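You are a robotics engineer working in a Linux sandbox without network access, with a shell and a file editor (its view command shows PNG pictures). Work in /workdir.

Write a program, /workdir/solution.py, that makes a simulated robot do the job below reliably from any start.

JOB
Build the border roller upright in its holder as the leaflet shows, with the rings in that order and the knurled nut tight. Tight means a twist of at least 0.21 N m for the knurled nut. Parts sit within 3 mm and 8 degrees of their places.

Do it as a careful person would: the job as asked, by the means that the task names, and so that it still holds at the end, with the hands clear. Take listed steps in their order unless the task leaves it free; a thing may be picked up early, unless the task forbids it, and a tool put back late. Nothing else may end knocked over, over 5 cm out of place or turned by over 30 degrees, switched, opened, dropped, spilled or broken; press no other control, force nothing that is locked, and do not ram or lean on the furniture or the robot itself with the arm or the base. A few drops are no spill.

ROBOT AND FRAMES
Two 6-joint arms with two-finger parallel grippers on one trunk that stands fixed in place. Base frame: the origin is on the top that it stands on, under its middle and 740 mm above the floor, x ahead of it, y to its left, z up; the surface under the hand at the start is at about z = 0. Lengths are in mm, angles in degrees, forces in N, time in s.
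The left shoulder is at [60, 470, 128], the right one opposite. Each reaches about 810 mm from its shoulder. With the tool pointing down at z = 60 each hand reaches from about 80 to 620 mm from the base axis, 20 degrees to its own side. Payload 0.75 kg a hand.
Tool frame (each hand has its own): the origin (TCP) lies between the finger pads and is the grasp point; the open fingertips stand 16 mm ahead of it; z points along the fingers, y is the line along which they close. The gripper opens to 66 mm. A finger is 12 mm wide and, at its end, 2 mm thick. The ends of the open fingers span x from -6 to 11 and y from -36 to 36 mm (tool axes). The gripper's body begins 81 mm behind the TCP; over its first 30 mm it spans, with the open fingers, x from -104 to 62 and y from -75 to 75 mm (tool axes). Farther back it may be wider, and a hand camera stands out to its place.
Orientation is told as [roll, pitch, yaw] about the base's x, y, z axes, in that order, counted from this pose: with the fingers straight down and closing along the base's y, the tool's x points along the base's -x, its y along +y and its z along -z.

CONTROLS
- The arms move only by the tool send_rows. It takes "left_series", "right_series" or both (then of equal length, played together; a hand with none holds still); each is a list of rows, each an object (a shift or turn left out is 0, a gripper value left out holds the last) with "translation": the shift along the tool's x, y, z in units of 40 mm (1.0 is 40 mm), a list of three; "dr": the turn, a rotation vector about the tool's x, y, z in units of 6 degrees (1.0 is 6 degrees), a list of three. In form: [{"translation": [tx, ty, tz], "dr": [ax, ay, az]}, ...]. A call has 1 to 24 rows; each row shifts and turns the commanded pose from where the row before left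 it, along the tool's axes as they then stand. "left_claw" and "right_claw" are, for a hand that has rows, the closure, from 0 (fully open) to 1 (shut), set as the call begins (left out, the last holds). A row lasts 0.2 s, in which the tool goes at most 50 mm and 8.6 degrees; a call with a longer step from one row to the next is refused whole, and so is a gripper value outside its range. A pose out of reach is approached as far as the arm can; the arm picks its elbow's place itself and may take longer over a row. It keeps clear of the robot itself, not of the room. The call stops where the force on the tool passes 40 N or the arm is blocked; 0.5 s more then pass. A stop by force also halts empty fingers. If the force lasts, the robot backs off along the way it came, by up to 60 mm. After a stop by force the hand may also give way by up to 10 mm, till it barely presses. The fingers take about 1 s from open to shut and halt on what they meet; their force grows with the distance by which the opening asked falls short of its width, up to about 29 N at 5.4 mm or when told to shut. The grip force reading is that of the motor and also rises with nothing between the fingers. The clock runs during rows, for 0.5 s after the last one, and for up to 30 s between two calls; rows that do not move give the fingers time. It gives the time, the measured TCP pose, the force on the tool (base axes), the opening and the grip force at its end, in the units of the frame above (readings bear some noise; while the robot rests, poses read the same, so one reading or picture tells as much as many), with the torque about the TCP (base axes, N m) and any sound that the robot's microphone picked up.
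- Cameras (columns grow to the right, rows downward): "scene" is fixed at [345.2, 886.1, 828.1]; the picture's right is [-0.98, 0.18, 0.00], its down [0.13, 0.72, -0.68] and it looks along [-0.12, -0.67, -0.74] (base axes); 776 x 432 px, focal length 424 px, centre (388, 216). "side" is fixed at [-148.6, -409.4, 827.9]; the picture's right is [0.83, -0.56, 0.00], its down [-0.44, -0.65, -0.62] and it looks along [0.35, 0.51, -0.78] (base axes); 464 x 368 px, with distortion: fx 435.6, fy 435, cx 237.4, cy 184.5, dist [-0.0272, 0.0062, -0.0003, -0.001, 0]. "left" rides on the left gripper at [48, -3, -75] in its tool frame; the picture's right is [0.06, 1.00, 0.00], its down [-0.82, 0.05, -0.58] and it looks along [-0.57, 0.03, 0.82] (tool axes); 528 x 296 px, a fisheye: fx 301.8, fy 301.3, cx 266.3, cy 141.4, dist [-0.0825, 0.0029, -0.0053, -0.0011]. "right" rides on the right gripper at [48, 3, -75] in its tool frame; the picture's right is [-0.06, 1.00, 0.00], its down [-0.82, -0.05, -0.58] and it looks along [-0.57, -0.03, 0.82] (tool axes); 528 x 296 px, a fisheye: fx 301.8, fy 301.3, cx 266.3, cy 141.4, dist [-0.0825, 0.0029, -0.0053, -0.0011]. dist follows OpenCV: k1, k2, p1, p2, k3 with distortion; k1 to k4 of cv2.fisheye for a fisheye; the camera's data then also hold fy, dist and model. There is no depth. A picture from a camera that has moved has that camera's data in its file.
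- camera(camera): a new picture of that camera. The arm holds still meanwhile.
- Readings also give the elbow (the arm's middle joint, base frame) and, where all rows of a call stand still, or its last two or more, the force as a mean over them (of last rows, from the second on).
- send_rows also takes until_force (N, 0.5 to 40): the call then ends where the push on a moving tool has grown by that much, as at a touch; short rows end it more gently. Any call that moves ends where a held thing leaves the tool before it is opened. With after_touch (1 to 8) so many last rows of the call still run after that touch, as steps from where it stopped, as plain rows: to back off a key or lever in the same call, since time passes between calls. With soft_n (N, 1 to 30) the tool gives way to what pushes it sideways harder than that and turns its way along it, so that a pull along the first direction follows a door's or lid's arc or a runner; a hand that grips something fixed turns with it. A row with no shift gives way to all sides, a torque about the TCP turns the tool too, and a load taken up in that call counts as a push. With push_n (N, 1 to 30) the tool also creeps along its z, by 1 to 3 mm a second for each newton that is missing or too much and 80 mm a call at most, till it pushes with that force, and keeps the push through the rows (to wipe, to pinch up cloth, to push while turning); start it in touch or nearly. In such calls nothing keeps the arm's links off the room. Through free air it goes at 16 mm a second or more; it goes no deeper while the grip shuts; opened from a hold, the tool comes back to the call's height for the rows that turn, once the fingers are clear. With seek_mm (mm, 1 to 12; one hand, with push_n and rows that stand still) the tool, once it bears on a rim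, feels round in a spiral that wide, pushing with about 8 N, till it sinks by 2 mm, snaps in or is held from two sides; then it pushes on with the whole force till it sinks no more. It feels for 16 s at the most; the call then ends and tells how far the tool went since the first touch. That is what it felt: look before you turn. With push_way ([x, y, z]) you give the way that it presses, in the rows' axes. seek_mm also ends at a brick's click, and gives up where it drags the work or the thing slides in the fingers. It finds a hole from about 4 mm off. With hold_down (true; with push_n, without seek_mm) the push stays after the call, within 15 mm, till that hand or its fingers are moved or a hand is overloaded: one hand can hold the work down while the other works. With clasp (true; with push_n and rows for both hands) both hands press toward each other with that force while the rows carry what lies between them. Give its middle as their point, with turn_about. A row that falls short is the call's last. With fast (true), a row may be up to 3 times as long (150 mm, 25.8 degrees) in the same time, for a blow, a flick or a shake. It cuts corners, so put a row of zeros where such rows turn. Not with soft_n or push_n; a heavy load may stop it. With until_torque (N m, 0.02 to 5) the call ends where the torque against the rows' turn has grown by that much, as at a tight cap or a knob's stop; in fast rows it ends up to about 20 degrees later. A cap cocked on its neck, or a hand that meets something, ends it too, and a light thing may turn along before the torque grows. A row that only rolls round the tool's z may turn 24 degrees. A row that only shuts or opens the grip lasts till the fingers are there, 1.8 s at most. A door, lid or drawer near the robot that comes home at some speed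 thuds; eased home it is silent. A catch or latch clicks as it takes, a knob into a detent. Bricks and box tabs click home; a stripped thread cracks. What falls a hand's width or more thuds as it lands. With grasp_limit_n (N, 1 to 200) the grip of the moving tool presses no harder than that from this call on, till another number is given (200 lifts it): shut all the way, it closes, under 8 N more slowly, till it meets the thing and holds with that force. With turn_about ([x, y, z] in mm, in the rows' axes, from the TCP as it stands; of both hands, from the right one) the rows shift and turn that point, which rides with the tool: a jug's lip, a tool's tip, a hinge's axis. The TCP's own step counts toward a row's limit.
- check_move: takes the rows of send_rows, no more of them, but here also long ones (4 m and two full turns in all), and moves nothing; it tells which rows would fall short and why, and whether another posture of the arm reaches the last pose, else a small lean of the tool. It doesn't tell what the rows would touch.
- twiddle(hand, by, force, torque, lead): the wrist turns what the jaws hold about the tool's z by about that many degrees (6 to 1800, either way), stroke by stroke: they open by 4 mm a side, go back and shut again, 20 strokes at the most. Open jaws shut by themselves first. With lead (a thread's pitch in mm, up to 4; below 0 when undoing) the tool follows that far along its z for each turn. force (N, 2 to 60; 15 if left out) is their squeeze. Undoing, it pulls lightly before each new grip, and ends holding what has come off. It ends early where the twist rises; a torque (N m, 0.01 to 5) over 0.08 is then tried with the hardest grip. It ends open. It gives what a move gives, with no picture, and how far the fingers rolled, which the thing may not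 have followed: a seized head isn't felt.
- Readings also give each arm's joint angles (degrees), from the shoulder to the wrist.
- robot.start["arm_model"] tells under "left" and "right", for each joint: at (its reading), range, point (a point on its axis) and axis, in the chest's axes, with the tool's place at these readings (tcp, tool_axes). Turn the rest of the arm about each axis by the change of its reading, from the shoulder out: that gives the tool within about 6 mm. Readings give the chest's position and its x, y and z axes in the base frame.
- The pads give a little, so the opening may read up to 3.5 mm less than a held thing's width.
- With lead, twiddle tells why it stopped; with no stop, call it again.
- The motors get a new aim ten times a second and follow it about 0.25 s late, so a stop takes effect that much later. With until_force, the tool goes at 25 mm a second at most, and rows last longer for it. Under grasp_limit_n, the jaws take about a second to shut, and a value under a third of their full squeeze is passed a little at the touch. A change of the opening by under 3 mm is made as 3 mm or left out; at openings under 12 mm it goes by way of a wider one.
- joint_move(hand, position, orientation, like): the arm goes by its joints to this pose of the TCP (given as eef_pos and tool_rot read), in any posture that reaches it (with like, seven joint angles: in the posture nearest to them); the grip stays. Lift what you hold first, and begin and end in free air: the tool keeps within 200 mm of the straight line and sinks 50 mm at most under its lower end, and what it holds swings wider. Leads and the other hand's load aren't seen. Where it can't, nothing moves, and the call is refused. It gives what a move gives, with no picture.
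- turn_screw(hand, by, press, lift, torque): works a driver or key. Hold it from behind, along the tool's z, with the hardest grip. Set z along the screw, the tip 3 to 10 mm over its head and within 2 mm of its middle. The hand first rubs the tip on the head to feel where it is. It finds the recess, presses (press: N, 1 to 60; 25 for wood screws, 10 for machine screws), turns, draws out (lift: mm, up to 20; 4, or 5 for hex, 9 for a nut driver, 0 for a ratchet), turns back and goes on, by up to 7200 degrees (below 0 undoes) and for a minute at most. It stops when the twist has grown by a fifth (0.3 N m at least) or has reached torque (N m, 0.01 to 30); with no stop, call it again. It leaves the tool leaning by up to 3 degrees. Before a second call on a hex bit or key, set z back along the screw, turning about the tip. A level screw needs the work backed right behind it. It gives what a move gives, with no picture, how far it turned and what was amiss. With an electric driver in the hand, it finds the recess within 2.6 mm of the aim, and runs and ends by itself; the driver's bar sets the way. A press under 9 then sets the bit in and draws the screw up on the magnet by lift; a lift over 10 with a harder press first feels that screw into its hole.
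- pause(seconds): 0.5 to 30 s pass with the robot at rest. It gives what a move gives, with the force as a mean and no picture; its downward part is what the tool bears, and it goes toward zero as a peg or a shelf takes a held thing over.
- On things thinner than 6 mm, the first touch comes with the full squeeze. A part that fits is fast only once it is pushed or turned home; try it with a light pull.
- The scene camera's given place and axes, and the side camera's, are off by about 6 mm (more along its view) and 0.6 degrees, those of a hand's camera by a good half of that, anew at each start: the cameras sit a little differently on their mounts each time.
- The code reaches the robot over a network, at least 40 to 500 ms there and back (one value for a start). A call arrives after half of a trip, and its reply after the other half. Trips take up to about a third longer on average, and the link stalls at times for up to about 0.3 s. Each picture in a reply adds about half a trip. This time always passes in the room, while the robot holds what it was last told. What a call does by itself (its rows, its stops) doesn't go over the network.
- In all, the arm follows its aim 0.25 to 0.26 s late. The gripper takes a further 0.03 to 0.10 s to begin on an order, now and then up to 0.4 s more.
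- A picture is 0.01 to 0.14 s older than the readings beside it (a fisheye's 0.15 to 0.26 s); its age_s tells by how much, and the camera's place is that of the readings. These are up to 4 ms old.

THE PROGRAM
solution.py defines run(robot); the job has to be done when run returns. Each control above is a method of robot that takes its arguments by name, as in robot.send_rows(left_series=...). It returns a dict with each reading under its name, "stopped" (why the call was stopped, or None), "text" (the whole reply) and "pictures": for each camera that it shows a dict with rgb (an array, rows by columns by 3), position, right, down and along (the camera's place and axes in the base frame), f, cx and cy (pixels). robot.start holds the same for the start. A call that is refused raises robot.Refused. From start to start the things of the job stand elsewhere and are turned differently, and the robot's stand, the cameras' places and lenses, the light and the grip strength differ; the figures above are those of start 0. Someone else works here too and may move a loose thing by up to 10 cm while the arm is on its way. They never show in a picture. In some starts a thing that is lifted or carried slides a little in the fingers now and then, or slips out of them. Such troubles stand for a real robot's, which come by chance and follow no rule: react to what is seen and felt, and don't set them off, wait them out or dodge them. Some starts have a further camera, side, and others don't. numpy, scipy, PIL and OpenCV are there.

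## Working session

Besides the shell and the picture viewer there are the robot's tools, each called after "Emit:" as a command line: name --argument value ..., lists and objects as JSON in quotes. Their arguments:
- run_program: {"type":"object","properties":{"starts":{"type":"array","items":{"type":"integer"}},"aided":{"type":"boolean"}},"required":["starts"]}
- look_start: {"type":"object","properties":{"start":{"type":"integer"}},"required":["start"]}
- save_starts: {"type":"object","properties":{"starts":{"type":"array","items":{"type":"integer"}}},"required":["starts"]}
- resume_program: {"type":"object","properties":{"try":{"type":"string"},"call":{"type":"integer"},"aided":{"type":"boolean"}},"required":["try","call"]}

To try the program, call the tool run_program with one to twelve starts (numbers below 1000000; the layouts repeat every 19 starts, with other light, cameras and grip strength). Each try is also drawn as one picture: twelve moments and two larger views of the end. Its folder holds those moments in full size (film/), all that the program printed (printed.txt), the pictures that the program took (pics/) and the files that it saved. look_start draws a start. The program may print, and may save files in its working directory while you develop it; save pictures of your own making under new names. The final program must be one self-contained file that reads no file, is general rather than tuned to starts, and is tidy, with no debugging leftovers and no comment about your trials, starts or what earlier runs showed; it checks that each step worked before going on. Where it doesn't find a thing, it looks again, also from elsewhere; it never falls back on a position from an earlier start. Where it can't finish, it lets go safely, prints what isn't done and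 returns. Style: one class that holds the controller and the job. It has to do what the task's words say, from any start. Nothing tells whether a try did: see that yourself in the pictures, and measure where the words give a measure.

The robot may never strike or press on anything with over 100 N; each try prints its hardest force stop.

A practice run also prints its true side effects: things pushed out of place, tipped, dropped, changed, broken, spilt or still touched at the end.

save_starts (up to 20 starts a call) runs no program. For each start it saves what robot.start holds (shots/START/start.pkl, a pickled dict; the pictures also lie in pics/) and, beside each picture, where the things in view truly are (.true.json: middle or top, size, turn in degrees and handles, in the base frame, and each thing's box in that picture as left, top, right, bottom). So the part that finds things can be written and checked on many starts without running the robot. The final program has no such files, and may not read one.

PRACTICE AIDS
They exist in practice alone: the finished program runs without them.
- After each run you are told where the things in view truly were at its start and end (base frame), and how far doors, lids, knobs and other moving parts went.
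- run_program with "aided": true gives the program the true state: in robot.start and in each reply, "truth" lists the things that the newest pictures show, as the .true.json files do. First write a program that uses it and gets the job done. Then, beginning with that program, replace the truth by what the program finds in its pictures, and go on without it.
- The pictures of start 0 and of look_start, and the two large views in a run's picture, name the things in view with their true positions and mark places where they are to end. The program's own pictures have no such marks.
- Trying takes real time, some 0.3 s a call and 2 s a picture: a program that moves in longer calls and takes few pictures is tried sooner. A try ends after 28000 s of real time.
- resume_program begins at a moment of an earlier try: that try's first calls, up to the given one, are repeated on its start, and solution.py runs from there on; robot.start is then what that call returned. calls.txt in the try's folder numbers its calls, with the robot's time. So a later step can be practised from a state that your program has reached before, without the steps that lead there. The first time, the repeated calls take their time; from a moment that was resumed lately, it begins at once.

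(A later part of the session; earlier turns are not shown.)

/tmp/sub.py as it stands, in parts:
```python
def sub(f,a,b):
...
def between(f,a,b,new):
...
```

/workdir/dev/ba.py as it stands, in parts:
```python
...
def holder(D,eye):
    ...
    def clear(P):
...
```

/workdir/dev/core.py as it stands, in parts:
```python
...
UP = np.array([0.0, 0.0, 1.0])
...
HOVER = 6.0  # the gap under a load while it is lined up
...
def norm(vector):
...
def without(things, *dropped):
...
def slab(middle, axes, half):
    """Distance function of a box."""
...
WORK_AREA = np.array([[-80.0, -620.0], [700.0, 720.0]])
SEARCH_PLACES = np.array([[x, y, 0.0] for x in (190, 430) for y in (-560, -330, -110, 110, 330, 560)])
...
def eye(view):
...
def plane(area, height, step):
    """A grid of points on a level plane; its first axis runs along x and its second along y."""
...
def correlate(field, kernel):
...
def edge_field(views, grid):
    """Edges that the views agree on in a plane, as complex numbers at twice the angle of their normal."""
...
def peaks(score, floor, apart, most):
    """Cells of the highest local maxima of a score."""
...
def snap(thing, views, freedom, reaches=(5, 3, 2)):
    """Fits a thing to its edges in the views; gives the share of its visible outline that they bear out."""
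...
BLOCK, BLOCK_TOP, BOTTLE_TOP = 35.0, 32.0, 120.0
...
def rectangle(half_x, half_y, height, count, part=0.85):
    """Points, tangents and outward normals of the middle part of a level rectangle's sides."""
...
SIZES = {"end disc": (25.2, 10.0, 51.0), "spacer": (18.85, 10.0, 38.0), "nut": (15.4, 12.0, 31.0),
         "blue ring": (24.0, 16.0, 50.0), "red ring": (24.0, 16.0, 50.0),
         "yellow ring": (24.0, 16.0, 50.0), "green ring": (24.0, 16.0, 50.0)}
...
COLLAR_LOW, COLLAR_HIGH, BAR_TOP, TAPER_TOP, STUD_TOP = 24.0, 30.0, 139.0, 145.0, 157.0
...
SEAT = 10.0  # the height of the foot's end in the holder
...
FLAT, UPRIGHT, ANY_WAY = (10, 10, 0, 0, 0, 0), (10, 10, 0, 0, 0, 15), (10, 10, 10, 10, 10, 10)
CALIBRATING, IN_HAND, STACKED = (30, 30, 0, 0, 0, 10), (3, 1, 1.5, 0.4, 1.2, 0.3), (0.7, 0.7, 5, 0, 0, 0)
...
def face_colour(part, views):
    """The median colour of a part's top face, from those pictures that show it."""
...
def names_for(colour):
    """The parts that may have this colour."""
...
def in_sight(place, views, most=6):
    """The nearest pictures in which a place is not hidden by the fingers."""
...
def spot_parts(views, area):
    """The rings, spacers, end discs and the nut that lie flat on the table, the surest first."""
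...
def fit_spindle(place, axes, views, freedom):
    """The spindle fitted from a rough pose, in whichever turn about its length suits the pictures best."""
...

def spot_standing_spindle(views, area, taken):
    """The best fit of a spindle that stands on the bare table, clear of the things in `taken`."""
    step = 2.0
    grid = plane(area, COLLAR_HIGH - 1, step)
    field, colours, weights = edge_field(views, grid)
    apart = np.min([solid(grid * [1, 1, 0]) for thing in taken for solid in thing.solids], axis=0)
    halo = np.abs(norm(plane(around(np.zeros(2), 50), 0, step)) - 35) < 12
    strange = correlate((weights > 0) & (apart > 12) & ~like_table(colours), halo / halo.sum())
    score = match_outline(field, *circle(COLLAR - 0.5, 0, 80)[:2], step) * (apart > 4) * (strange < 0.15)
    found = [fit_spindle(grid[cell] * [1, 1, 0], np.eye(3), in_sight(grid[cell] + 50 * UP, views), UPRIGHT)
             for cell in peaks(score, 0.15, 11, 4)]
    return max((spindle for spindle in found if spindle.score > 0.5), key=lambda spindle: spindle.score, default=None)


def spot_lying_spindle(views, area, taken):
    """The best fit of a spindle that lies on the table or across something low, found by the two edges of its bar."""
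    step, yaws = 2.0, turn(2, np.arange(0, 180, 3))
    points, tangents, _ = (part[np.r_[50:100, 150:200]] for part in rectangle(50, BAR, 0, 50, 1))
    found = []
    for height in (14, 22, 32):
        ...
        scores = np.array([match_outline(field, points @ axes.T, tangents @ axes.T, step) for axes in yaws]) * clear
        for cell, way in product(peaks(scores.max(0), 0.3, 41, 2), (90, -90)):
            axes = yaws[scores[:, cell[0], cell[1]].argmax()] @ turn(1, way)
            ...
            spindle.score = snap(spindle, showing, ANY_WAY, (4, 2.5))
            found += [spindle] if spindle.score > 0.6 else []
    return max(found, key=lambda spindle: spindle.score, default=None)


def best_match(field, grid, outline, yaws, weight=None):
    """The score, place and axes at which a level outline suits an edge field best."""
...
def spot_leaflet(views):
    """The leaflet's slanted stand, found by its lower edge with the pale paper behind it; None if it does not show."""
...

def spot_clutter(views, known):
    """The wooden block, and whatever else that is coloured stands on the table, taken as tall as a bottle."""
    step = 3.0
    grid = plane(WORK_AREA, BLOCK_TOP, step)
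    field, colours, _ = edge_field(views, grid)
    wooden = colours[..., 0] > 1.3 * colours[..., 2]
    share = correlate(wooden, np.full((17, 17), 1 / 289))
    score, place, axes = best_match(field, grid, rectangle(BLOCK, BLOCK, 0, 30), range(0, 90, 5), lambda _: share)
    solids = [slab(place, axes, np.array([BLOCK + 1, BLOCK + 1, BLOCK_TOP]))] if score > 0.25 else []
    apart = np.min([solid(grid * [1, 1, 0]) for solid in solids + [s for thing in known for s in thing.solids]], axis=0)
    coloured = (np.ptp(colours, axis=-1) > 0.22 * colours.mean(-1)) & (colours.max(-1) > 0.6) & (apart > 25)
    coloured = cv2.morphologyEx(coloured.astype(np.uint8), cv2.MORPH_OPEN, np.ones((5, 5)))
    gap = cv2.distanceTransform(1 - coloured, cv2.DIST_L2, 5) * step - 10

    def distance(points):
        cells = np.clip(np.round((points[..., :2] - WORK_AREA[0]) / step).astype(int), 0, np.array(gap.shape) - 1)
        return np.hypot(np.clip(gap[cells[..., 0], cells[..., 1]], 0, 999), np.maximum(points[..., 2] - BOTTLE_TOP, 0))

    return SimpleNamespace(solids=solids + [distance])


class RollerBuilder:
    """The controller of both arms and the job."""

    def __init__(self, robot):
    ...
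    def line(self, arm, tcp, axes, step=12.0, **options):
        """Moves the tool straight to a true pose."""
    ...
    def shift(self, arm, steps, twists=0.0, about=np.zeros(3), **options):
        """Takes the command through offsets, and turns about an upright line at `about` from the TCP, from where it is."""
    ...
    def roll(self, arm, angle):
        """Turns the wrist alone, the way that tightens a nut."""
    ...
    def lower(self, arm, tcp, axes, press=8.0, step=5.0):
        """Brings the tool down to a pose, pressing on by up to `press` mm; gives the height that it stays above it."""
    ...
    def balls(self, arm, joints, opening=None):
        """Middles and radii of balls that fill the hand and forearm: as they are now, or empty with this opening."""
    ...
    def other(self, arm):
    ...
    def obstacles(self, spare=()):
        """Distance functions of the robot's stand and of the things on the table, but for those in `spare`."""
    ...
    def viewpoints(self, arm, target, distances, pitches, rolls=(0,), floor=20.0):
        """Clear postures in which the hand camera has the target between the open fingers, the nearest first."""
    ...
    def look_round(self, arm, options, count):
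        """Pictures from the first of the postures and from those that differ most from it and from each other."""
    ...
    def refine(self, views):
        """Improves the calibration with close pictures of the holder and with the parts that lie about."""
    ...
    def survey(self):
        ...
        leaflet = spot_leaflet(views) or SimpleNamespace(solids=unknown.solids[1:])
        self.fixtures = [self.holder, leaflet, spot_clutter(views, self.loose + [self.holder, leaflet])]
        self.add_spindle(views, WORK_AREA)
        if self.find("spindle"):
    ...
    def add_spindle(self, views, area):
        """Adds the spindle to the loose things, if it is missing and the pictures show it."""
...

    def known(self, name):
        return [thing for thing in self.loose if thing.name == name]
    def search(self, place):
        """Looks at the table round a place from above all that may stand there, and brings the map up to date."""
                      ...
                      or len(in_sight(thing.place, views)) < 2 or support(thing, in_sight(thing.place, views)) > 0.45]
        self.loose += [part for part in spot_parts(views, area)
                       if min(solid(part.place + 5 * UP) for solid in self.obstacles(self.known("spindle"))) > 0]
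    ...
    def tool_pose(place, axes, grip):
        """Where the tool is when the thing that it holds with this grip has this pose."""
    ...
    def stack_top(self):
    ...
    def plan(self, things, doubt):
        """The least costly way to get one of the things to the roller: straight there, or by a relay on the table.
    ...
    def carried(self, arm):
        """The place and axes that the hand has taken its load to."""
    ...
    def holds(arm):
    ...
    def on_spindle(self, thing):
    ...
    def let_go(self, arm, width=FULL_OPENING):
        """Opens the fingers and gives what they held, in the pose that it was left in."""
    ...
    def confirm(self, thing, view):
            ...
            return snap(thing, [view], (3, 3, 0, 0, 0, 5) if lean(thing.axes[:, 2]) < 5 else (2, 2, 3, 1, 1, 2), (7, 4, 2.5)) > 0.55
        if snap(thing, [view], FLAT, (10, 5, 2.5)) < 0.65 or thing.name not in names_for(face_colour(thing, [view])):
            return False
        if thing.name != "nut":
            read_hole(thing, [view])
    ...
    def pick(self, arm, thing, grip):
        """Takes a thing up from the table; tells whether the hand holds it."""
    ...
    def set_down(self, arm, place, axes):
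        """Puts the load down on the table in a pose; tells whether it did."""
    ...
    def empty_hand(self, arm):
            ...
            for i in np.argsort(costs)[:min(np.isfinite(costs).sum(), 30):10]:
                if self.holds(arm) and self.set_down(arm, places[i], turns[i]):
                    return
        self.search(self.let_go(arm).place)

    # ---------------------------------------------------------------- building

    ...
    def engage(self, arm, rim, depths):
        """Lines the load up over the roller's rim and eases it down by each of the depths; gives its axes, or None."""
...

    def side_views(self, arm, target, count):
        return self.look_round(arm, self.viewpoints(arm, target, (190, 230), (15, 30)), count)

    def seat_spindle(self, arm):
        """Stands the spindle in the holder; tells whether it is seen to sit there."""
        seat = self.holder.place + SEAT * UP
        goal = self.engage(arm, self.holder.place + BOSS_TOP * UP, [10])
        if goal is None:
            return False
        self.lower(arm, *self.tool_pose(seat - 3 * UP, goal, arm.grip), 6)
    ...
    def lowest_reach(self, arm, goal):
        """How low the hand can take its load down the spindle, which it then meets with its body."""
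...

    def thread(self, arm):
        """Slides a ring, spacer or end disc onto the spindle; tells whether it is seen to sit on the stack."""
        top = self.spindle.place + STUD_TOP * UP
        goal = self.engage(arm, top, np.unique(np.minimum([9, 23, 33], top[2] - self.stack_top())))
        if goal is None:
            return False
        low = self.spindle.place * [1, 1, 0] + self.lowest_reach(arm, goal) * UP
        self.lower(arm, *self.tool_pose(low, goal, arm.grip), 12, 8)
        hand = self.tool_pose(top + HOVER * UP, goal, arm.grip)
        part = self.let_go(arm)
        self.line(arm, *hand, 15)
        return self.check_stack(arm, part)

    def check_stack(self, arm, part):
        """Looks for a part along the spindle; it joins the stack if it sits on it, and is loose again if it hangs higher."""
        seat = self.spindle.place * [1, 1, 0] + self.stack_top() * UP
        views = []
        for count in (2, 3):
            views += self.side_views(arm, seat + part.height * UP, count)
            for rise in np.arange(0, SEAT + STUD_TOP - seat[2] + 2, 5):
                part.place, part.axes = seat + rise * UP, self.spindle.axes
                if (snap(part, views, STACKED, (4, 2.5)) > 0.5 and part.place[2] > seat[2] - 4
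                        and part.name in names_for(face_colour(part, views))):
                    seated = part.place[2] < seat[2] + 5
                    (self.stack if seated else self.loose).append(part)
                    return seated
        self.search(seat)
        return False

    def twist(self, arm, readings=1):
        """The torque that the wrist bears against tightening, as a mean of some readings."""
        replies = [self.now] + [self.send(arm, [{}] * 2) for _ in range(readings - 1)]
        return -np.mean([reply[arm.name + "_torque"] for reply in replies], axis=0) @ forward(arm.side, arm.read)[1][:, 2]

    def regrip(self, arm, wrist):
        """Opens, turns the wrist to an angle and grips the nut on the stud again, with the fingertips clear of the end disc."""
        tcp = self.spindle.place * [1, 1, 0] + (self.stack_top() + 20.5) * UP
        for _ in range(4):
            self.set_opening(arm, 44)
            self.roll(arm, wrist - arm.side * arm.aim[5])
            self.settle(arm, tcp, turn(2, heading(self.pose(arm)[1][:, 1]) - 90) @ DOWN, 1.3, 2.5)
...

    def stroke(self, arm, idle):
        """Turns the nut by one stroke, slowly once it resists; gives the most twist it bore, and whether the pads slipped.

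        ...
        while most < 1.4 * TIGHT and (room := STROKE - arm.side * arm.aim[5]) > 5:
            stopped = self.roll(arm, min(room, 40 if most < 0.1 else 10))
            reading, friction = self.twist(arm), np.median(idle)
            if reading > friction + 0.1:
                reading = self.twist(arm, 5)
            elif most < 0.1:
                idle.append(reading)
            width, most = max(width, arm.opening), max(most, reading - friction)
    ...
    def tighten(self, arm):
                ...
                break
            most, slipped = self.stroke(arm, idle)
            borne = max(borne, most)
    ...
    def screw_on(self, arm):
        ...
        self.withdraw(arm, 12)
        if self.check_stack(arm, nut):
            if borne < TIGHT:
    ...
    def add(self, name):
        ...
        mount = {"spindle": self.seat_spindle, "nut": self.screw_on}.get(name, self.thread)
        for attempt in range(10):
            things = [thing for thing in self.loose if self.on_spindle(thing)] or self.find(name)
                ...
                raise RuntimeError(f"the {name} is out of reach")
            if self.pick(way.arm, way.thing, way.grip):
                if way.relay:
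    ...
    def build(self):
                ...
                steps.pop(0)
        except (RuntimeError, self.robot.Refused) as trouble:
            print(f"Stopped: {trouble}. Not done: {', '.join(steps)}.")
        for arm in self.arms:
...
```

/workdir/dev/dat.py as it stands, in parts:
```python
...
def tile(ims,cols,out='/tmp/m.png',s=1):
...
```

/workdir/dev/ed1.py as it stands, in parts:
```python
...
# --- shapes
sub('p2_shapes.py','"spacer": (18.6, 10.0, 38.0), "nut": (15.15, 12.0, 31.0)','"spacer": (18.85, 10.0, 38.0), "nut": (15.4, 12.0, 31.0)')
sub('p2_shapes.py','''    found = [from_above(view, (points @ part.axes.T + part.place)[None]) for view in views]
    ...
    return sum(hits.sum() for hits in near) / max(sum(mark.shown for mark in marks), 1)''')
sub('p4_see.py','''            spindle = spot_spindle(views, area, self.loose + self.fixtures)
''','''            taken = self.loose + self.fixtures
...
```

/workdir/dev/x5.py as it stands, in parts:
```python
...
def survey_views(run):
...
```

View /tmp/m.png

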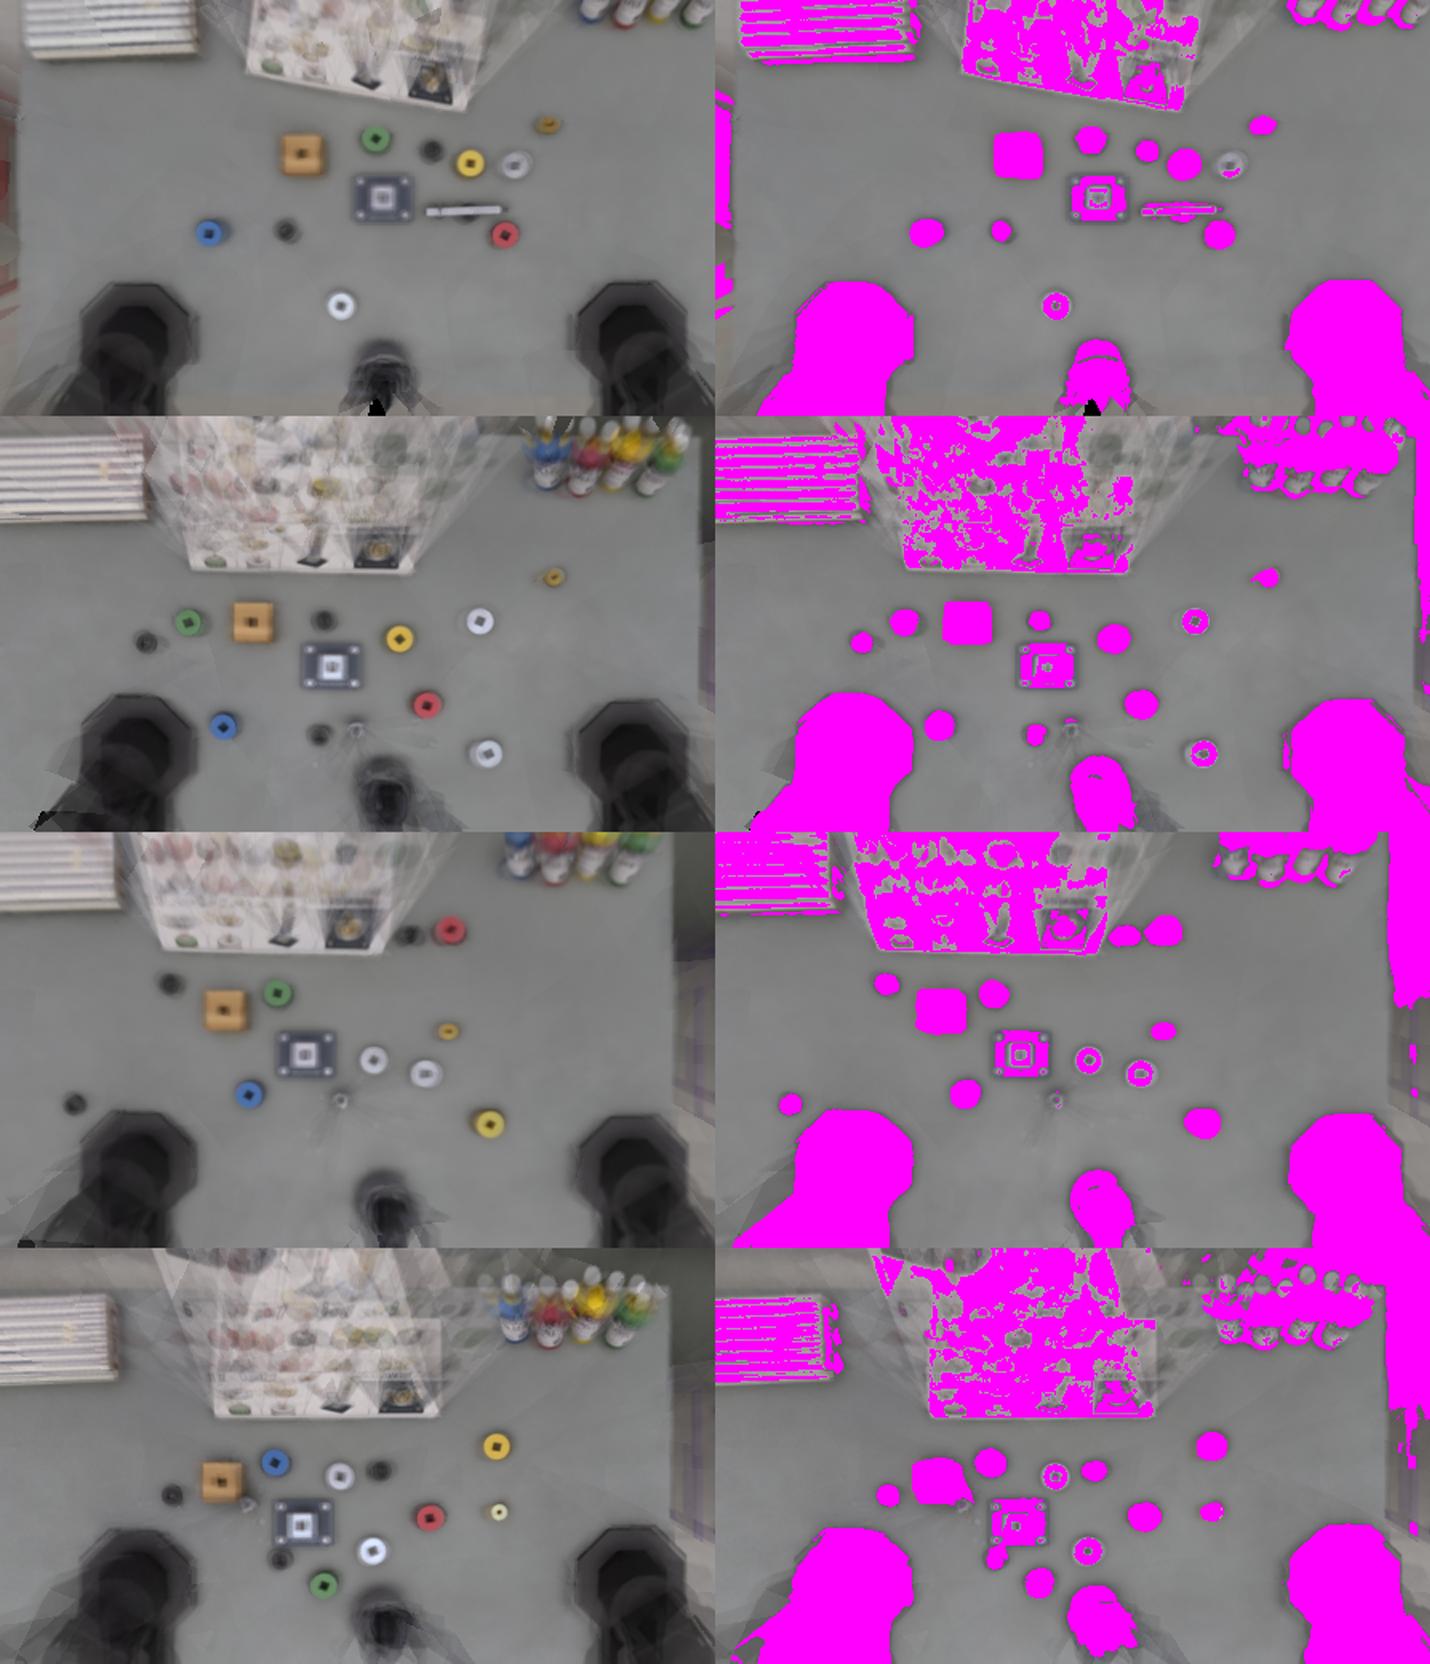

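```bash
cd /workdir/dev; cat > ed2.py <<'E'
from sub import *
between('p2_shapes.py','def spot_clutter(',None,'''def spot_clutter(views, known):
    """The wooden block, and whatever else that is large and pale or coloured, taken as tall as a bottle."""
    step = 3.0
    grid = plane(WORK_AREA, BLOCK_TOP, step)
    field, colours, _ = edge_field(views, grid)
    wooden = colours[..., 0] > 1.3 * colours[..., 2]
    share = correlate(wooden, np.full((17, 17), 1 / 289))
    score, place, axes = best_match(field, grid, rectangle(BLOCK, BLOCK, 0, 30), range(0, 90, 5), lambda _: share)
    solids = [slab(place, axes, np.array([BLOCK + 1, BLOCK + 1, BLOCK_TOP]))] if score > 0.25 else []
    apart = np.min([solid(grid * [1, 1, 0]) for solid in solids + [s for thing in known for s in thing.solids]], axis=0)
    level = colours.mean(-1)
    strange = (((np.ptp(colours, axis=-1) > 0.22 * level) & (colours.max(-1) > 0.6)) | (level > 1.27)) & (apart > 25)
    for operation, size in ((cv2.MORPH_OPEN, 2), (cv2.MORPH_CLOSE, 9), (cv2.MORPH_OPEN, 9)):
        strange = cv2.morphologyEx(strange.astype(np.uint8), operation, np.ones((size, size)))
    _, labels, boxes, _ = cv2.connectedComponentsWithStats(strange)
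    large = (labels > 0) & (boxes[:, 2:4].max(1) * step > 78)[labels]
    gap = cv2.distanceTransform((~large).astype(np.uint8), cv2.DIST_L2, 5) * step - 12

    def distance(points):
        cells = np.clip(np.round((points[..., :2] - WORK_AREA[0]) / step).astype(int), 0, np.array(gap.shape) - 1)
        return np.hypot(np.clip(gap[cells[..., 0], cells[..., 1]], 0, 999), np.maximum(points[..., 2] - BOTTLE_TOP, 0))

    return SimpleNamespace(solids=solids + [distance])
''')
sub('p2_shapes.py','''def spot_standing_spindle(views, area, taken):
    """The best fit of a spindle that stands on the bare table, clear of the things in `taken`."""''','''def standing_spindles(views, area, taken):
    """Fits of a spindle that stands on the bare table, clear of the things in `taken`, found by its collar."""''')
between('p2_shapes.py','    found = [fit_spindle(grid[cell]','    step, yaws =','''    return [fit_spindle(grid[cell] * [1, 1, 0], np.eye(3), in_sight(grid[cell] + 50 * UP, views), UPRIGHT)
            for cell in peaks(score, 0.15, 11, 4)]


def lying_spindles(views, area, taken):
    """Fits of a spindle that lies on the table or across something low, found by the two edges of its bar."""
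''')
sub('p2_shapes.py','''            found += [spindle] if spindle.score > 0.6 else []
    return max(found, key=lambda spindle: spindle.score, default=None)
''','''            found.append(spindle)
    return found


def spot_spindle(views, area, taken):
    """A list of the spindle where the pictures show it best, or an empty one."""
    found = standing_spindles(views, area, taken)
    if all(spindle.score < 0.75 for spindle in found):
        found += lying_spindles(views, area, taken)
    return sorted((spindle for spindle in found if spindle.score > 0.58), key=lambda spindle: spindle.score)[-1:]
''')
between('p4_see.py','        self.add_spindle(views, WORK_AREA)','    def known(','''        self.loose = [part for part in self.loose if self.stands_free(part)]
        self.loose += spot_spindle(views, WORK_AREA, self.loose + self.fixtures)
        if self.find("spindle", []):
            self.level(views + self.refine(views))

    def stands_free(self, part):
        """Whether a part that was seen is clear of all else that is known, but for a spindle that lies across it."""
        return min(solid(part.place + 5 * UP) for solid in self.obstacles([part] + self.known("spindle"))) > 0

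''')
between('p4_see.py','        self.loose += [part for part in spot_parts(views, area)',None,'''        self.loose += [part for part in spot_parts(views, area) if self.stands_free(part)]
        if not self.spindle:
            self.loose += spot_spindle(views, area, self.loose + self.fixtures)

    def find(self, name, failures):
        """The loose things of a name, searched for from where one was seen last outward if need be.

        One at a place that `failures` lists three times counts only when the whole table shows no other.
        """
        for place in sorted(SEARCH_PLACES, key=lambda place: norm(place - self.last_seen.get(name, self.holder.place))):
            things = [thing for thing in self.known(name) if sum(norm(thing.place - failed) < 10 for failed in failures) < 3]
            if things:
                return things
            self.search(place)
        failures.clear()
        return self.known(name)
''')
# --- hand
sub('p6_hand.py','''        if snap(thing, [view], FLAT, (10, 5, 2.5)) < 0.65 or thing.name not in names_for(face_colour(thing, [view])):
            return False
''','''        if snap(thing, [view], FLAT, (10, 5, 2.5)) < 0.65 or thing.name not in names_for(face_colour(thing, [view])):
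            return False
''')
sub('p6_hand.py','''                if self.holds(arm) and self.set_down(arm, places[i], turns[i]):
                    return
        self.search''','''                if self.holds(arm) and self.set_down(arm, places[i], turns[i]):
                    return
        if self.holds(arm):
            self.shift(arm, -self.carried(arm)[0][2] * UP[None], until_force=12)
        self.search''')
# --- job
between('p7_job.py','    def side_views(','    def seat_spindle(','''    def side_views(self, arm, target, count):
        """Pictures that look at a place aslant, and so show how high things sit; the other arm helps out if need be."""
        for arm in (arm, self.other(arm)):
            options = self.viewpoints(arm, target, (170, 200, 230), (-25, -15, -5, 65, 75), (-20, 0, 20))
            if views := self.look_round(arm, options[:len(options) // 2 + 2], count):
                break
        return views

''')
between('p7_job.py','    def thread(','    def twist(','''    def thread(self, arm):
        """Slides a ring, spacer or end disc onto the spindle; tells whether it sits on the stack."""
        top = self.spindle.place + STUD_TOP * UP
        goal = self.engage(arm, top, np.unique(np.minimum([9, 23, 33], top[2] - self.stack_top())))
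        if goal is None:
            return not self.holds(arm) and self.check_stack(arm, self.let_go(arm), False)
        low = self.spindle.place * [1, 1, 0] + self.lowest_reach(arm, goal) * UP
        self.lower(arm, *self.tool_pose(low, goal, arm.grip), 12, 8)
        hand = self.tool_pose(top + HOVER * UP, goal, arm.grip)
        part = self.let_go(arm)
        self.line(arm, *hand, 15)
        return self.check_stack(arm, part, True)

    def height_over_stack(self, arm, part):
        """Looks for a part along the spindle; gives the gap under it, or None if it does not show there."""
        seat = self.spindle.place * [1, 1, 0] + self.stack_top() * UP
        views = []
        for count, least in ((1, 0.7), (3, 0.55), (4, 0.5)):
            views += self.side_views(arm if count < 4 else self.other(arm), seat + part.height * UP, count)
            fits = [(0.0, seat)]
            for rise in np.arange(0, SEAT + STUD_TOP - seat[2] + 2, 5):
                part.place, part.axes = seat + rise * UP, self.spindle.axes
                score = snap(part, views, STACKED, (4, 2.5))
                if part.place[2] > seat[2] - 4.5 and part.name in names_for(face_colour(part, views)):
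                    fits.append((score, part.place))
            score, part.place = max(fits, key=lambda fit: fit[0])
            if score > least and (count > 1 or abs(part.place[2] - seat[2]) < 3):
                return part.place[2] - seat[2]
        part.place = seat
        return None

    def check_stack(self, arm, part, threaded):
        """Adds a part that has left the hand to the stack if it sits there, or to the loose things if it hangs higher.

        One that was felt to be `threaded` sits there too if it shows neither on the spindle nor on the table.
        """
        released, others = part.place, len(self.known(part.name))
        gap = self.height_over_stack(arm, part) if norm((released - self.spindle.place)[:2]) < 30 else None
        if gap is None:
            self.search(released)
            if not threaded or len(self.known(part.name)) > others:
                return False
        seated = gap is None or gap < 4
        (self.stack if seated else self.loose).append(part)
        return seated

''')
sub('p7_job.py','''    def stroke(self, arm, idle):
        """Turns the nut by one stroke, slowly once it resists; gives''','''    def stroke(self, arm, idle, snug):
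        """Turns the nut by one stroke, slowly once it is `snug`; gives''')
sub('p7_job.py','''            stopped = self.roll(arm, min(room, 40 if most < 0.1 else 10))
''','''            snug = snug or most > 0.1
            stopped = self.roll(arm, min(room, 10 if snug else 40))
''')
sub('p7_job.py','elif most < 0.1:\n                idle','elif not snug:\n                idle')
sub('p7_job.py','self.stroke(arm, idle)','self.stroke(arm, idle, borne > 0.13)')
sub('p7_job.py','if self.check_stack(arm, nut):','if self.check_stack(arm, nut, borne > 0.15):')
between('p7_job.py','        for attempt in range(10):','            if self.pick(','''        failures = []
        for attempt in range(12):
            things = [thing for thing in self.loose if self.on_spindle(thing)] or self.find(name, failures)
            if not things:
                raise RuntimeError(f"no {name} was found")
            way = self.plan(things, np.clip(attempt - 1, 0, 4))
            if not np.isfinite(way.cost):
                if not (things := without(self.find(name, 3 * [thing.place for thing in things]), *things)):
                    raise RuntimeError(f"the {name} is out of reach")
                continue
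            failures.append(way.thing.place)
''')
sub('p7_job.py','''                if not (things := without(self.find(name, 3 * [thing.place for thing in things]), *things)):
''','''                if not without(self.find(name, 3 * [thing.place for thing in things]), *things):
''')
sub('p7_job.py','''        except (RuntimeError, self.robot.Refused) as trouble:
''','''        except Exception as trouble:
''')
E
python3 ed2.py
sed -i "s/^trace('calibrate');trace('check_stack'.*/trace('calibrate');trace('check_stack');trace('height_over_stack',lambda s,*a:len(s.shots),lambda s,r,m,arm,p:[r,'views',len(s.shots)-m,s.true(p)])/" log.py
python3 build.py t5.py; cat > y3.py <<'E'
from x5 import *
import core
ims=[]
for run in sys.argv[1:]:
    D,b,V,T=survey_views(run);V=V[:30]
    t=[t for t in T if t['name']=='spindle'][0]
    P=spot_parts(V,WORK_AREA);lf=spot_leaflet(V);cl=spot_clutter(V,P+[b.holder,lf]);b.fixtures=[b.holder,lf,cl];b.loose=P
    P=[p for p in P if b.stands_free(p)];taken=P+b.fixtures
    miss=[(x['name'],x['centre']) for x in T if x['name'] in SIZES and not any(norm((p.place-x['p'])[:2])<8 and p.name==x['name'] for p in P)]
    false=[(p.name,p.place,p.score) for p in P if not any(norm((p.place-x['p'])[:2])<8 and p.name==x['name'] for x in T)]
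    f=lambda L:[(np.round(s.place+78.5*s.axes[:,2]).tolist(),round(float(s.score),2)) for s in L]
    print(run,len(P),'miss',miss,'false',false,t['p'],'\n   stand',f(standing_spindles(V,WORK_AREA,taken)),'\n   lie',f(lying_spindles(V,WORK_AREA,taken)),flush=True)
    grid=plane(WORK_AREA,20,3.);_,c,w=edge_field(V,grid);im=np.clip(c*130,0,255);m=cl.solids[-1](grid)<=0;im[m]=im[m]*.6+[100,0,100];ims.append(im[::-1,::-1])
tile(ims,3,s=1.2)
E
python3 y3.py 017_start25 017_start22 017_start19 017_start21 017_start24 017_start26 017_start27 017_start30 010_start4
```

```text
1692 lines
017_start25 9 miss [('spacer', [304.0, -162.0, 5.0])] false [] [ 302.6 -156.6   17. ] 
   stand [([306.0, -92.0, 78.0], 0.23), ([659.0, -563.0, 78.0], 0.6), ([458.0, -298.0, 78.0], 0.18), ([307.0, -204.0, 78.0], 0.26)] 
   lie [([508.0, -109.0, 1.0], 0.61), ([511.0, -77.0, 4.0], 0.55), ([525.0, -7.0, 4.0], 0.61), ([539.0, 75.0, 4.0], 0.59), ([303.0, -140.0, 18.0], 0.64), ([303.0, -157.0, 17.0], 0.85), ([514.0, -64.0, 5.0], 0.54), ([515.0, -49.0, 6.0], 0.52), ([585.0, 517.0, 15.0], 0.53), ([585.0, 528.0, 14.0], 0.48), ([303.0, -140.0, 18.0], 0.61), ([304.0, -157.0, 20.0], 0.62)]
017_start22 10 miss [] false [] [112.8  50.7  79. ] 
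   stand [([560.0, -489.0, 78.0], 0.51), ([114.0, 51.0, 78.0], 0.86), ([567.0, -431.0, 78.0], 0.51), ([570.0, -299.0, 78.0], 0.47)] 
   lie [([498.0, 508.0, 15.0], 0.49), ([500.0, 534.0, 12.0], 0.47), ([408.0, 26.0, 7.0], 0.51), ([409.0, 26.0, 4.0], 0.43), ([512.0, 520.0, 19.0], 0.7), ([510.0, 533.0, 23.0], 0.71), ([507.0, 619.0, 24.0], 0.76), ([508.0, 647.0, 21.0], 0.68), ([508.0, 519.0, 26.0], 0.67), ([508.0, 533.0, 26.0], 0.73), ([508.0, 538.0, 26.0], 0.7), ([507.0, 588.0, 26.0], 0.72)]
017_start19 11 miss [] false [('end disc', array([ 649.6, -256.8,    0. ]), np.float64(1.21801973832281))] [196.4  80.1  79. ] 
   stand [([197.0, 81.0, 78.0], 0.86), ([609.0, -440.0, 78.0], 0.49), ([495.0, -36.0, 78.0], 0.33), ([619.0, -256.0, 78.0], 0.52)] 
   lie [([481.0, 77.0, 1.0], 0.53), ([482.0, 76.0, -0.0], 0.52), ([469.0, 172.0, 2.0], 0.35), ([472.0, 224.0, -1.0], 0.41), ([481.0, 80.0, 1.0], 0.58), ([481.0, 81.0, 1.0], 0.51), ([481.0, 207.0, 14.0], 0.45), ([477.0, 192.0, 14.0], 0.52), ([536.0, 633.0, 31.0], 0.48), ([539.0, 665.0, 26.0], 0.53), ([471.0, 83.0, 23.0], 0.45), ([472.0, 110.0, 24.0], 0.41)]
017_start21 10 miss [] false [] [172.   96.5  79. ] 
   stand [([611.0, -482.0, 78.0], 0.52), ([172.0, 96.0, 78.0], 0.9), ([621.0, -295.0, 78.0], 0.48), ([163.0, -179.0, 78.0], 0.21)] 
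   lie [([478.0, -4.0, -0.0], 0.57), ([488.0, -59.0, 1.0], 0.56), ([473.0, 36.0, -2.0], 0.52), ([464.0, 89.0, -3.0], 0.57), ([482.0, -49.0, 6.0], 0.54), ([477.0, -17.0, 5.0], 0.52), ([470.0, 5.0, 8.0], 0.43), ([460.0, 86.0, 12.0], 0.53), ([545.0, 525.0, 22.0], 0.48), ([546.0, 522.0, 24.0], 0.44), ([537.0, 576.0, 32.0], 0.44), ([534.0, 616.0, 31.0], 0.47)]
017_start24 10 miss [] false [] [310.2 127.   79. ] 
   stand [([311.0, 127.0, 78.0], 0.84), ([616.0, -524.0, 78.0], 0.49), ([623.0, -340.0, 78.0], 0.5), ([35.0, -191.0, 78.0], 0.29)] 
   lie [([477.0, -74.0, -1.0], 0.58), ([475.0, -88.0, -0.0], 0.58), ([482.0, -7.0, -1.0], 0.58), ([486.0, 64.0, -0.0], 0.56), ([473.0, -64.0, 3.0], 0.53), ([472.0, -84.0, 5.0], 0.54), ([477.0, -35.0, 3.0], 0.61), ([478.0, 9.0, 8.0], 0.46), ([538.0, 494.0, 16.0], 0.45), ([536.0, 508.0, 17.0], 0.45), ([455.0, -8.0, 24.0], 0.33), ([458.0, 12.0, 20.0], 0.3)]
017_start26 10 miss [] false [] [227.2 161.4  79. ] 
   stand [([634.0, -337.0, 78.0], 0.47), ([228.0, 162.0, 78.0], 0.87), ([627.0, -524.0, 78.0], 0.52), ([186.0, -168.0, 78.0], 0.23)] 
   lie [([487.0, -172.0, 0.0], 0.54), ([485.0, -160.0, 2.0], 0.54), ([487.0, -87.0, -4.0], 0.48), ([479.0, -2.0, -1.0], 0.56), ([487.0, -182.0, 2.0], 0.55), ([484.0, -160.0, 3.0], 0.52), ([476.0, -26.0, 10.0], 0.46), ([477.0, -38.0, 14.0], 0.43), ([531.0, 536.0, 30.0], 0.42), ([531.0, 563.0, 26.0], 0.56), ([531.0, 571.0, 27.0], 0.5), ([529.0, 584.0, 28.0], 0.48)]
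017_start27 10 miss [] false [] [262.  -31.5  79. ] 
   stand [([262.0, -31.0, 78.0], 0.78), ([666.0, -580.0, 78.0], 0.56), ([517.0, 350.0, 78.0], 0.28), ([522.0, 342.0, 78.0], 0.31)] 
   lie [([517.0, -109.0, 1.0], 0.61), ([516.0, -108.0, 2.0], 0.64), ([530.0, -8.0, 1.0], 0.6), ([537.0, 43.0, 1.0], 0.58), ([515.0, -106.0, 3.0], 0.61), ([515.0, -109.0, 2.0], 0.66), ([525.0, -11.0, 8.0], 0.6), ([525.0, 3.0, 11.0], 0.5), ([586.0, 442.0, 24.0], 0.55), ([587.0, 452.0, 22.0], 0.57), ([581.0, 549.0, 27.0], 0.51), ([584.0, 560.0, 22.0], 0.54)]
017_start30 10 miss [] false [] [217.9 253.   79. ] 
   stand [([217.0, 253.0, 78.0], 0.84), ([521.0, -431.0, 78.0], 0.49), ([533.0, -373.0, 78.0], 0.52), ([522.0, -304.0, 78.0], 0.48)] 
   lie [([611.0, 636.0, -1.0], 0.61), ([608.0, 695.0, -0.0], 0.63), ([384.0, -29.0, 5.0], 0.43), ([383.0, -18.0, 7.0], 0.43), ([385.0, -28.0, 8.0], 0.48), ([386.0, -44.0, 7.0], 0.5), ([454.0, 665.0, 21.0], 0.49), ([455.0, 672.0, 25.0], 0.59), ([452.0, 645.0, 27.0], 0.64), ([453.0, 623.0, 24.0], 0.71), ([380.0, -19.0, 23.0], 0.46), ([381.0, -26.0, 21.0], 0.41)]
010_start4 10 miss [] false [] [425.  305.8  79. ] 
   stand [([427.0, 305.0, 78.0], 0.82), ([533.0, -275.0, 78.0], 0.31), ([482.0, 702.0, 78.0], 0.32), ([585.0, 363.0, 78.0], 0.48)] 
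   lie [([507.0, -150.0, 11.0], 0.52), ([511.0, -177.0, 5.0], 0.57), ([516.0, -92.0, -0.0], 0.61), ([516.0, -22.0, 2.0], 0.59), ([508.0, -163.0, 11.0], 0.59), ([511.0, -157.0, 7.0], 0.63), ([511.0, -90.0, 9.0], 0.61), ([514.0, -20.0, 6.0], 0.55), ([587.0, 550.0, 16.0], 0.55), ([591.0, 495.0, 13.0], 0.54), ([574.0, 456.0, 34.0], 0.48), ([582.0, 461.0, 25.0], 0.51)]
```

View /tmp/m.png

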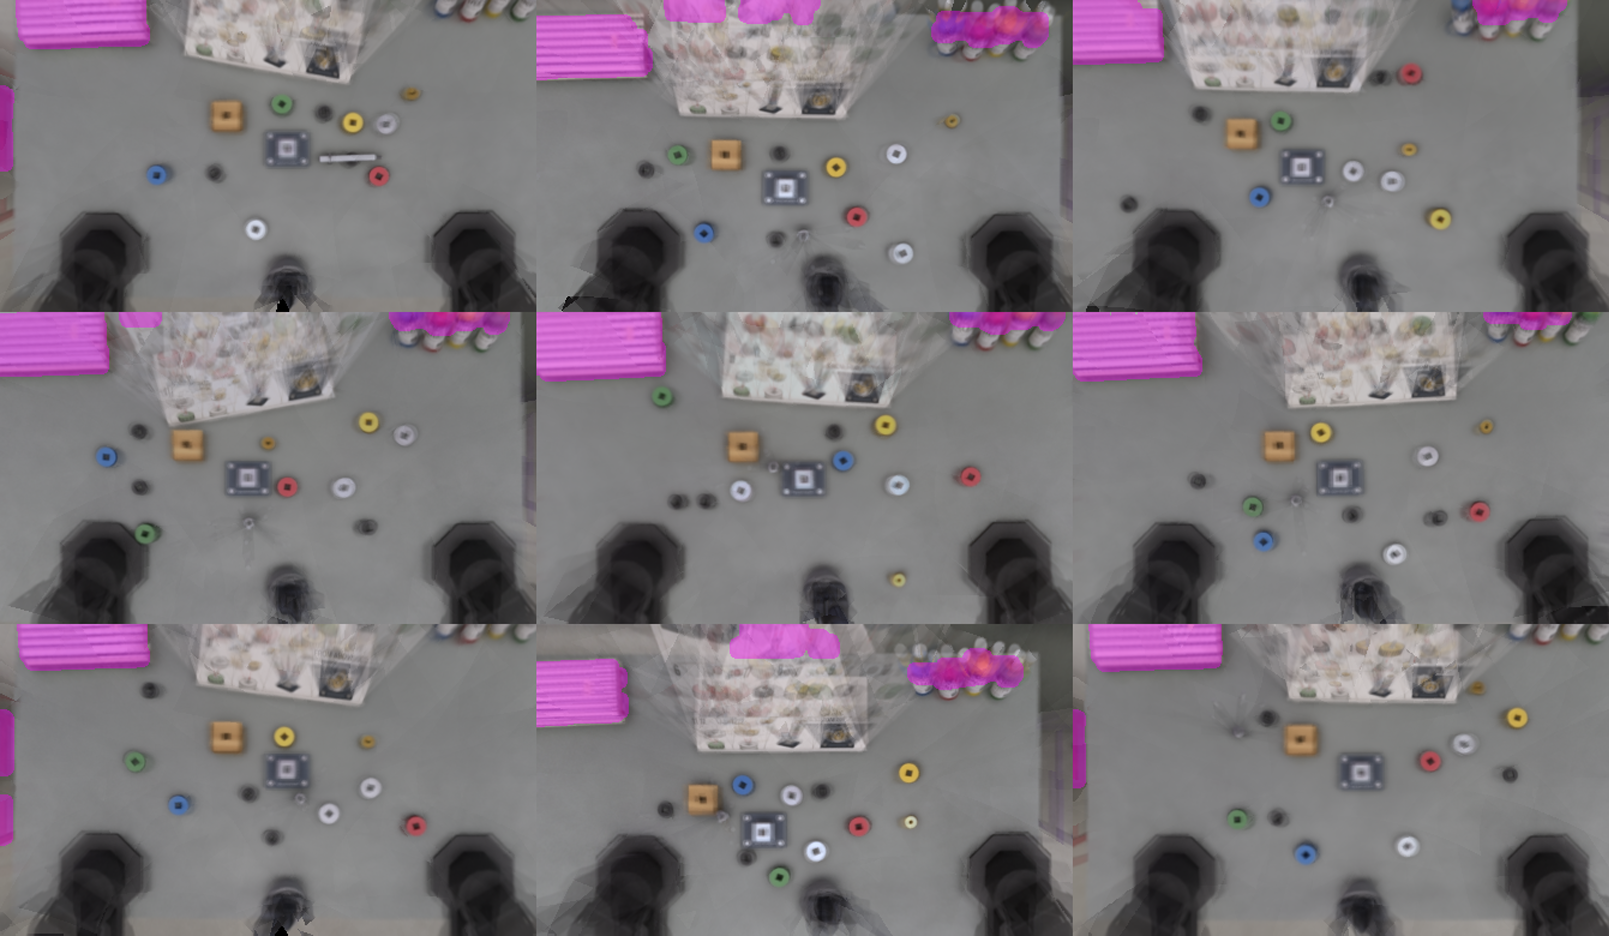

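```bash
cd /workdir/dev; cat > ed3.py <<'E'
from sub import *
sub('p2_shapes.py','''    strange = (((np.ptp(colours, axis=-1) > 0.22 * level) & (colours.max(-1) > 0.6)) | (level > 1.27)) & (apart > 25)
    for operation, size in ((cv2.MORPH_OPEN, 2), (cv2.MORPH_CLOSE, 9), (cv2.MORPH_OPEN, 9)):''','''    coloured = (np.ptp(colours, axis=-1) > 0.2 * level) & (colours.max(-1) > 0.5)
    strange = (coloured | (level > 1.27)) & (apart > 25)
    for operation, size in ((cv2.MORPH_OPEN, 2), (cv2.MORPH_CLOSE, 13), (cv2.MORPH_OPEN, 9)):''')
sub('p2_shapes.py','''    gap = cv2.distanceTransform((~large)''','''    large[:-14] |= (large & coloured)[14:]  # a bottle's coloured shoulder shows behind its foot
    gap = cv2.distanceTransform((~large)''')
sub('p2_shapes.py','''    found = standing_spindles(views, area, taken)
    if all(spindle.score < 0.75 for spindle in found):
        found += lying_spindles(views, area, taken)
    return sorted((spindle for spindle in found if spindle.score > 0.58), key=lambda spindle: spindle.score)[-1:]
''','''    def believable(spindle):
        axis = spindle.place + spindle.balls[:, :3] @ spindle.axes.T
        room = min(solid(axis).min() for thing in taken for solid in thing.solids)
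        return spindle.score > 0.62 and min(room, axis[:, 2].min()) > 3.5

    found = list(filter(believable, standing_spindles(views, area, taken)))
    if all(spindle.score < 0.75 for spindle in found):
        found += filter(believable, lying_spindles(views, area, taken))
    return sorted(found, key=lambda spindle: spindle.score)[-1:]
''')
sub('p2_shapes.py','peaks(scores.max(0), 0.3, 41, 2)','peaks(scores.max(0), 0.3, 41, 3)')
sub('p4_see.py','''        self.fixtures = [self.holder, leaflet, spot_clutter(views, self.loose + [self.holder, leaflet])]
''','''        sure = [part for part in self.loose if part.score > 1.4]
        self.fixtures = [self.holder, leaflet, spot_clutter(views, sure + [self.holder, leaflet])]
''')
E
python3 ed3.py; python3 build.py t5.py; cat > y3.py <<'E'
from x5 import *
import core
ims=[]
for run in sys.argv[1:]:
    D,b,V,T=survey_views(run);V=V[:30]
    t=[t for t in T if t['name']=='spindle'][0]
    P=spot_parts(V,WORK_AREA);lf=spot_leaflet(V);cl=spot_clutter(V,[p for p in P if p.score>1.4]+[b.holder,lf]);b.fixtures=[b.holder,lf,cl];b.loose=P
    P=[p for p in P if b.stands_free(p)];taken=P+b.fixtures
    miss=[(x['name'],x['centre']) for x in T if x['name'] in SIZES and not any(norm((p.place-x['p'])[:2])<8 and p.name==x['name'] for p in P)]
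    false=[(p.name,p.place,p.score) for p in P if not any(norm((p.place-x['p'])[:2])<8 and p.name==x['name'] for x in T)]
    f=lambda L:[(np.round(s.place+78.5*s.axes[:,2]).tolist(),round(float(s.score),2)) for s in L]
    sp=spot_spindle(V,WORK_AREA,taken)
    print(run,len(P),'miss',miss,'false',false,np.array([p.score for p in P])[-3:],t['p'],f(sp),'second',f(spot_spindle(V,WORK_AREA,taken+sp)),flush=True)
    grid=plane(WORK_AREA,20,3.);_,c,w=edge_field(V,grid);im=np.clip(c*130,0,255);m=cl.solids[-1](grid)<=0;im[m]=im[m]*.6+[100,0,100];ims.append(im[::-1,::-1])
tile(ims,3,s=1.0)
E
python3 y3.py 017_start25 017_start22 017_start19 017_start21 017_start24 017_start26 017_start27 017_start30 010_start4
```

```text
1700 lines
017_start25 9 miss [('spacer', [304.0, -162.0, 5.0])] false [] [1.8 1.8 1.7] [ 302.6 -156.6   17. ] [([303.0, -157.0, 17.0], 0.85)] second []
017_start22 10 miss [] false [] [1.8 1.7 1.7] [112.8  50.7  79. ] [([114.0, 51.0, 78.0], 0.86)] second []
017_start19 10 miss [] false [] [1.8 1.8 1.7] [196.4  80.1  79. ] [([197.0, 81.0, 78.0], 0.86)] second []
017_start21 10 miss [] false [] [1.8 1.8 1.8] [172.   96.5  79. ] [([172.0, 96.0, 78.0], 0.9)] second []
017_start24 10 miss [] false [] [1.8 1.8 1.7] [310.2 127.   79. ] [([311.0, 127.0, 78.0], 0.84)] second []
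017_start26 10 miss [] false [] [1.7 1.6 1.6] [227.2 161.4  79. ] [([228.0, 162.0, 78.0], 0.87)] second []
017_start27 10 miss [] false [] [1.8 1.7 1.5] [262.  -31.5  79. ] [([262.0, -31.0, 78.0], 0.78)] second []
017_start30 10 miss [] false [] [1.8 1.8 1.8] [217.9 253.   79. ] [([217.0, 253.0, 78.0], 0.84)] second []
010_start4 10 miss [] false [] [1.8 1.7 1.6] [425.  305.8  79. ] [([427.0, 305.0, 78.0], 0.82)] second []
```

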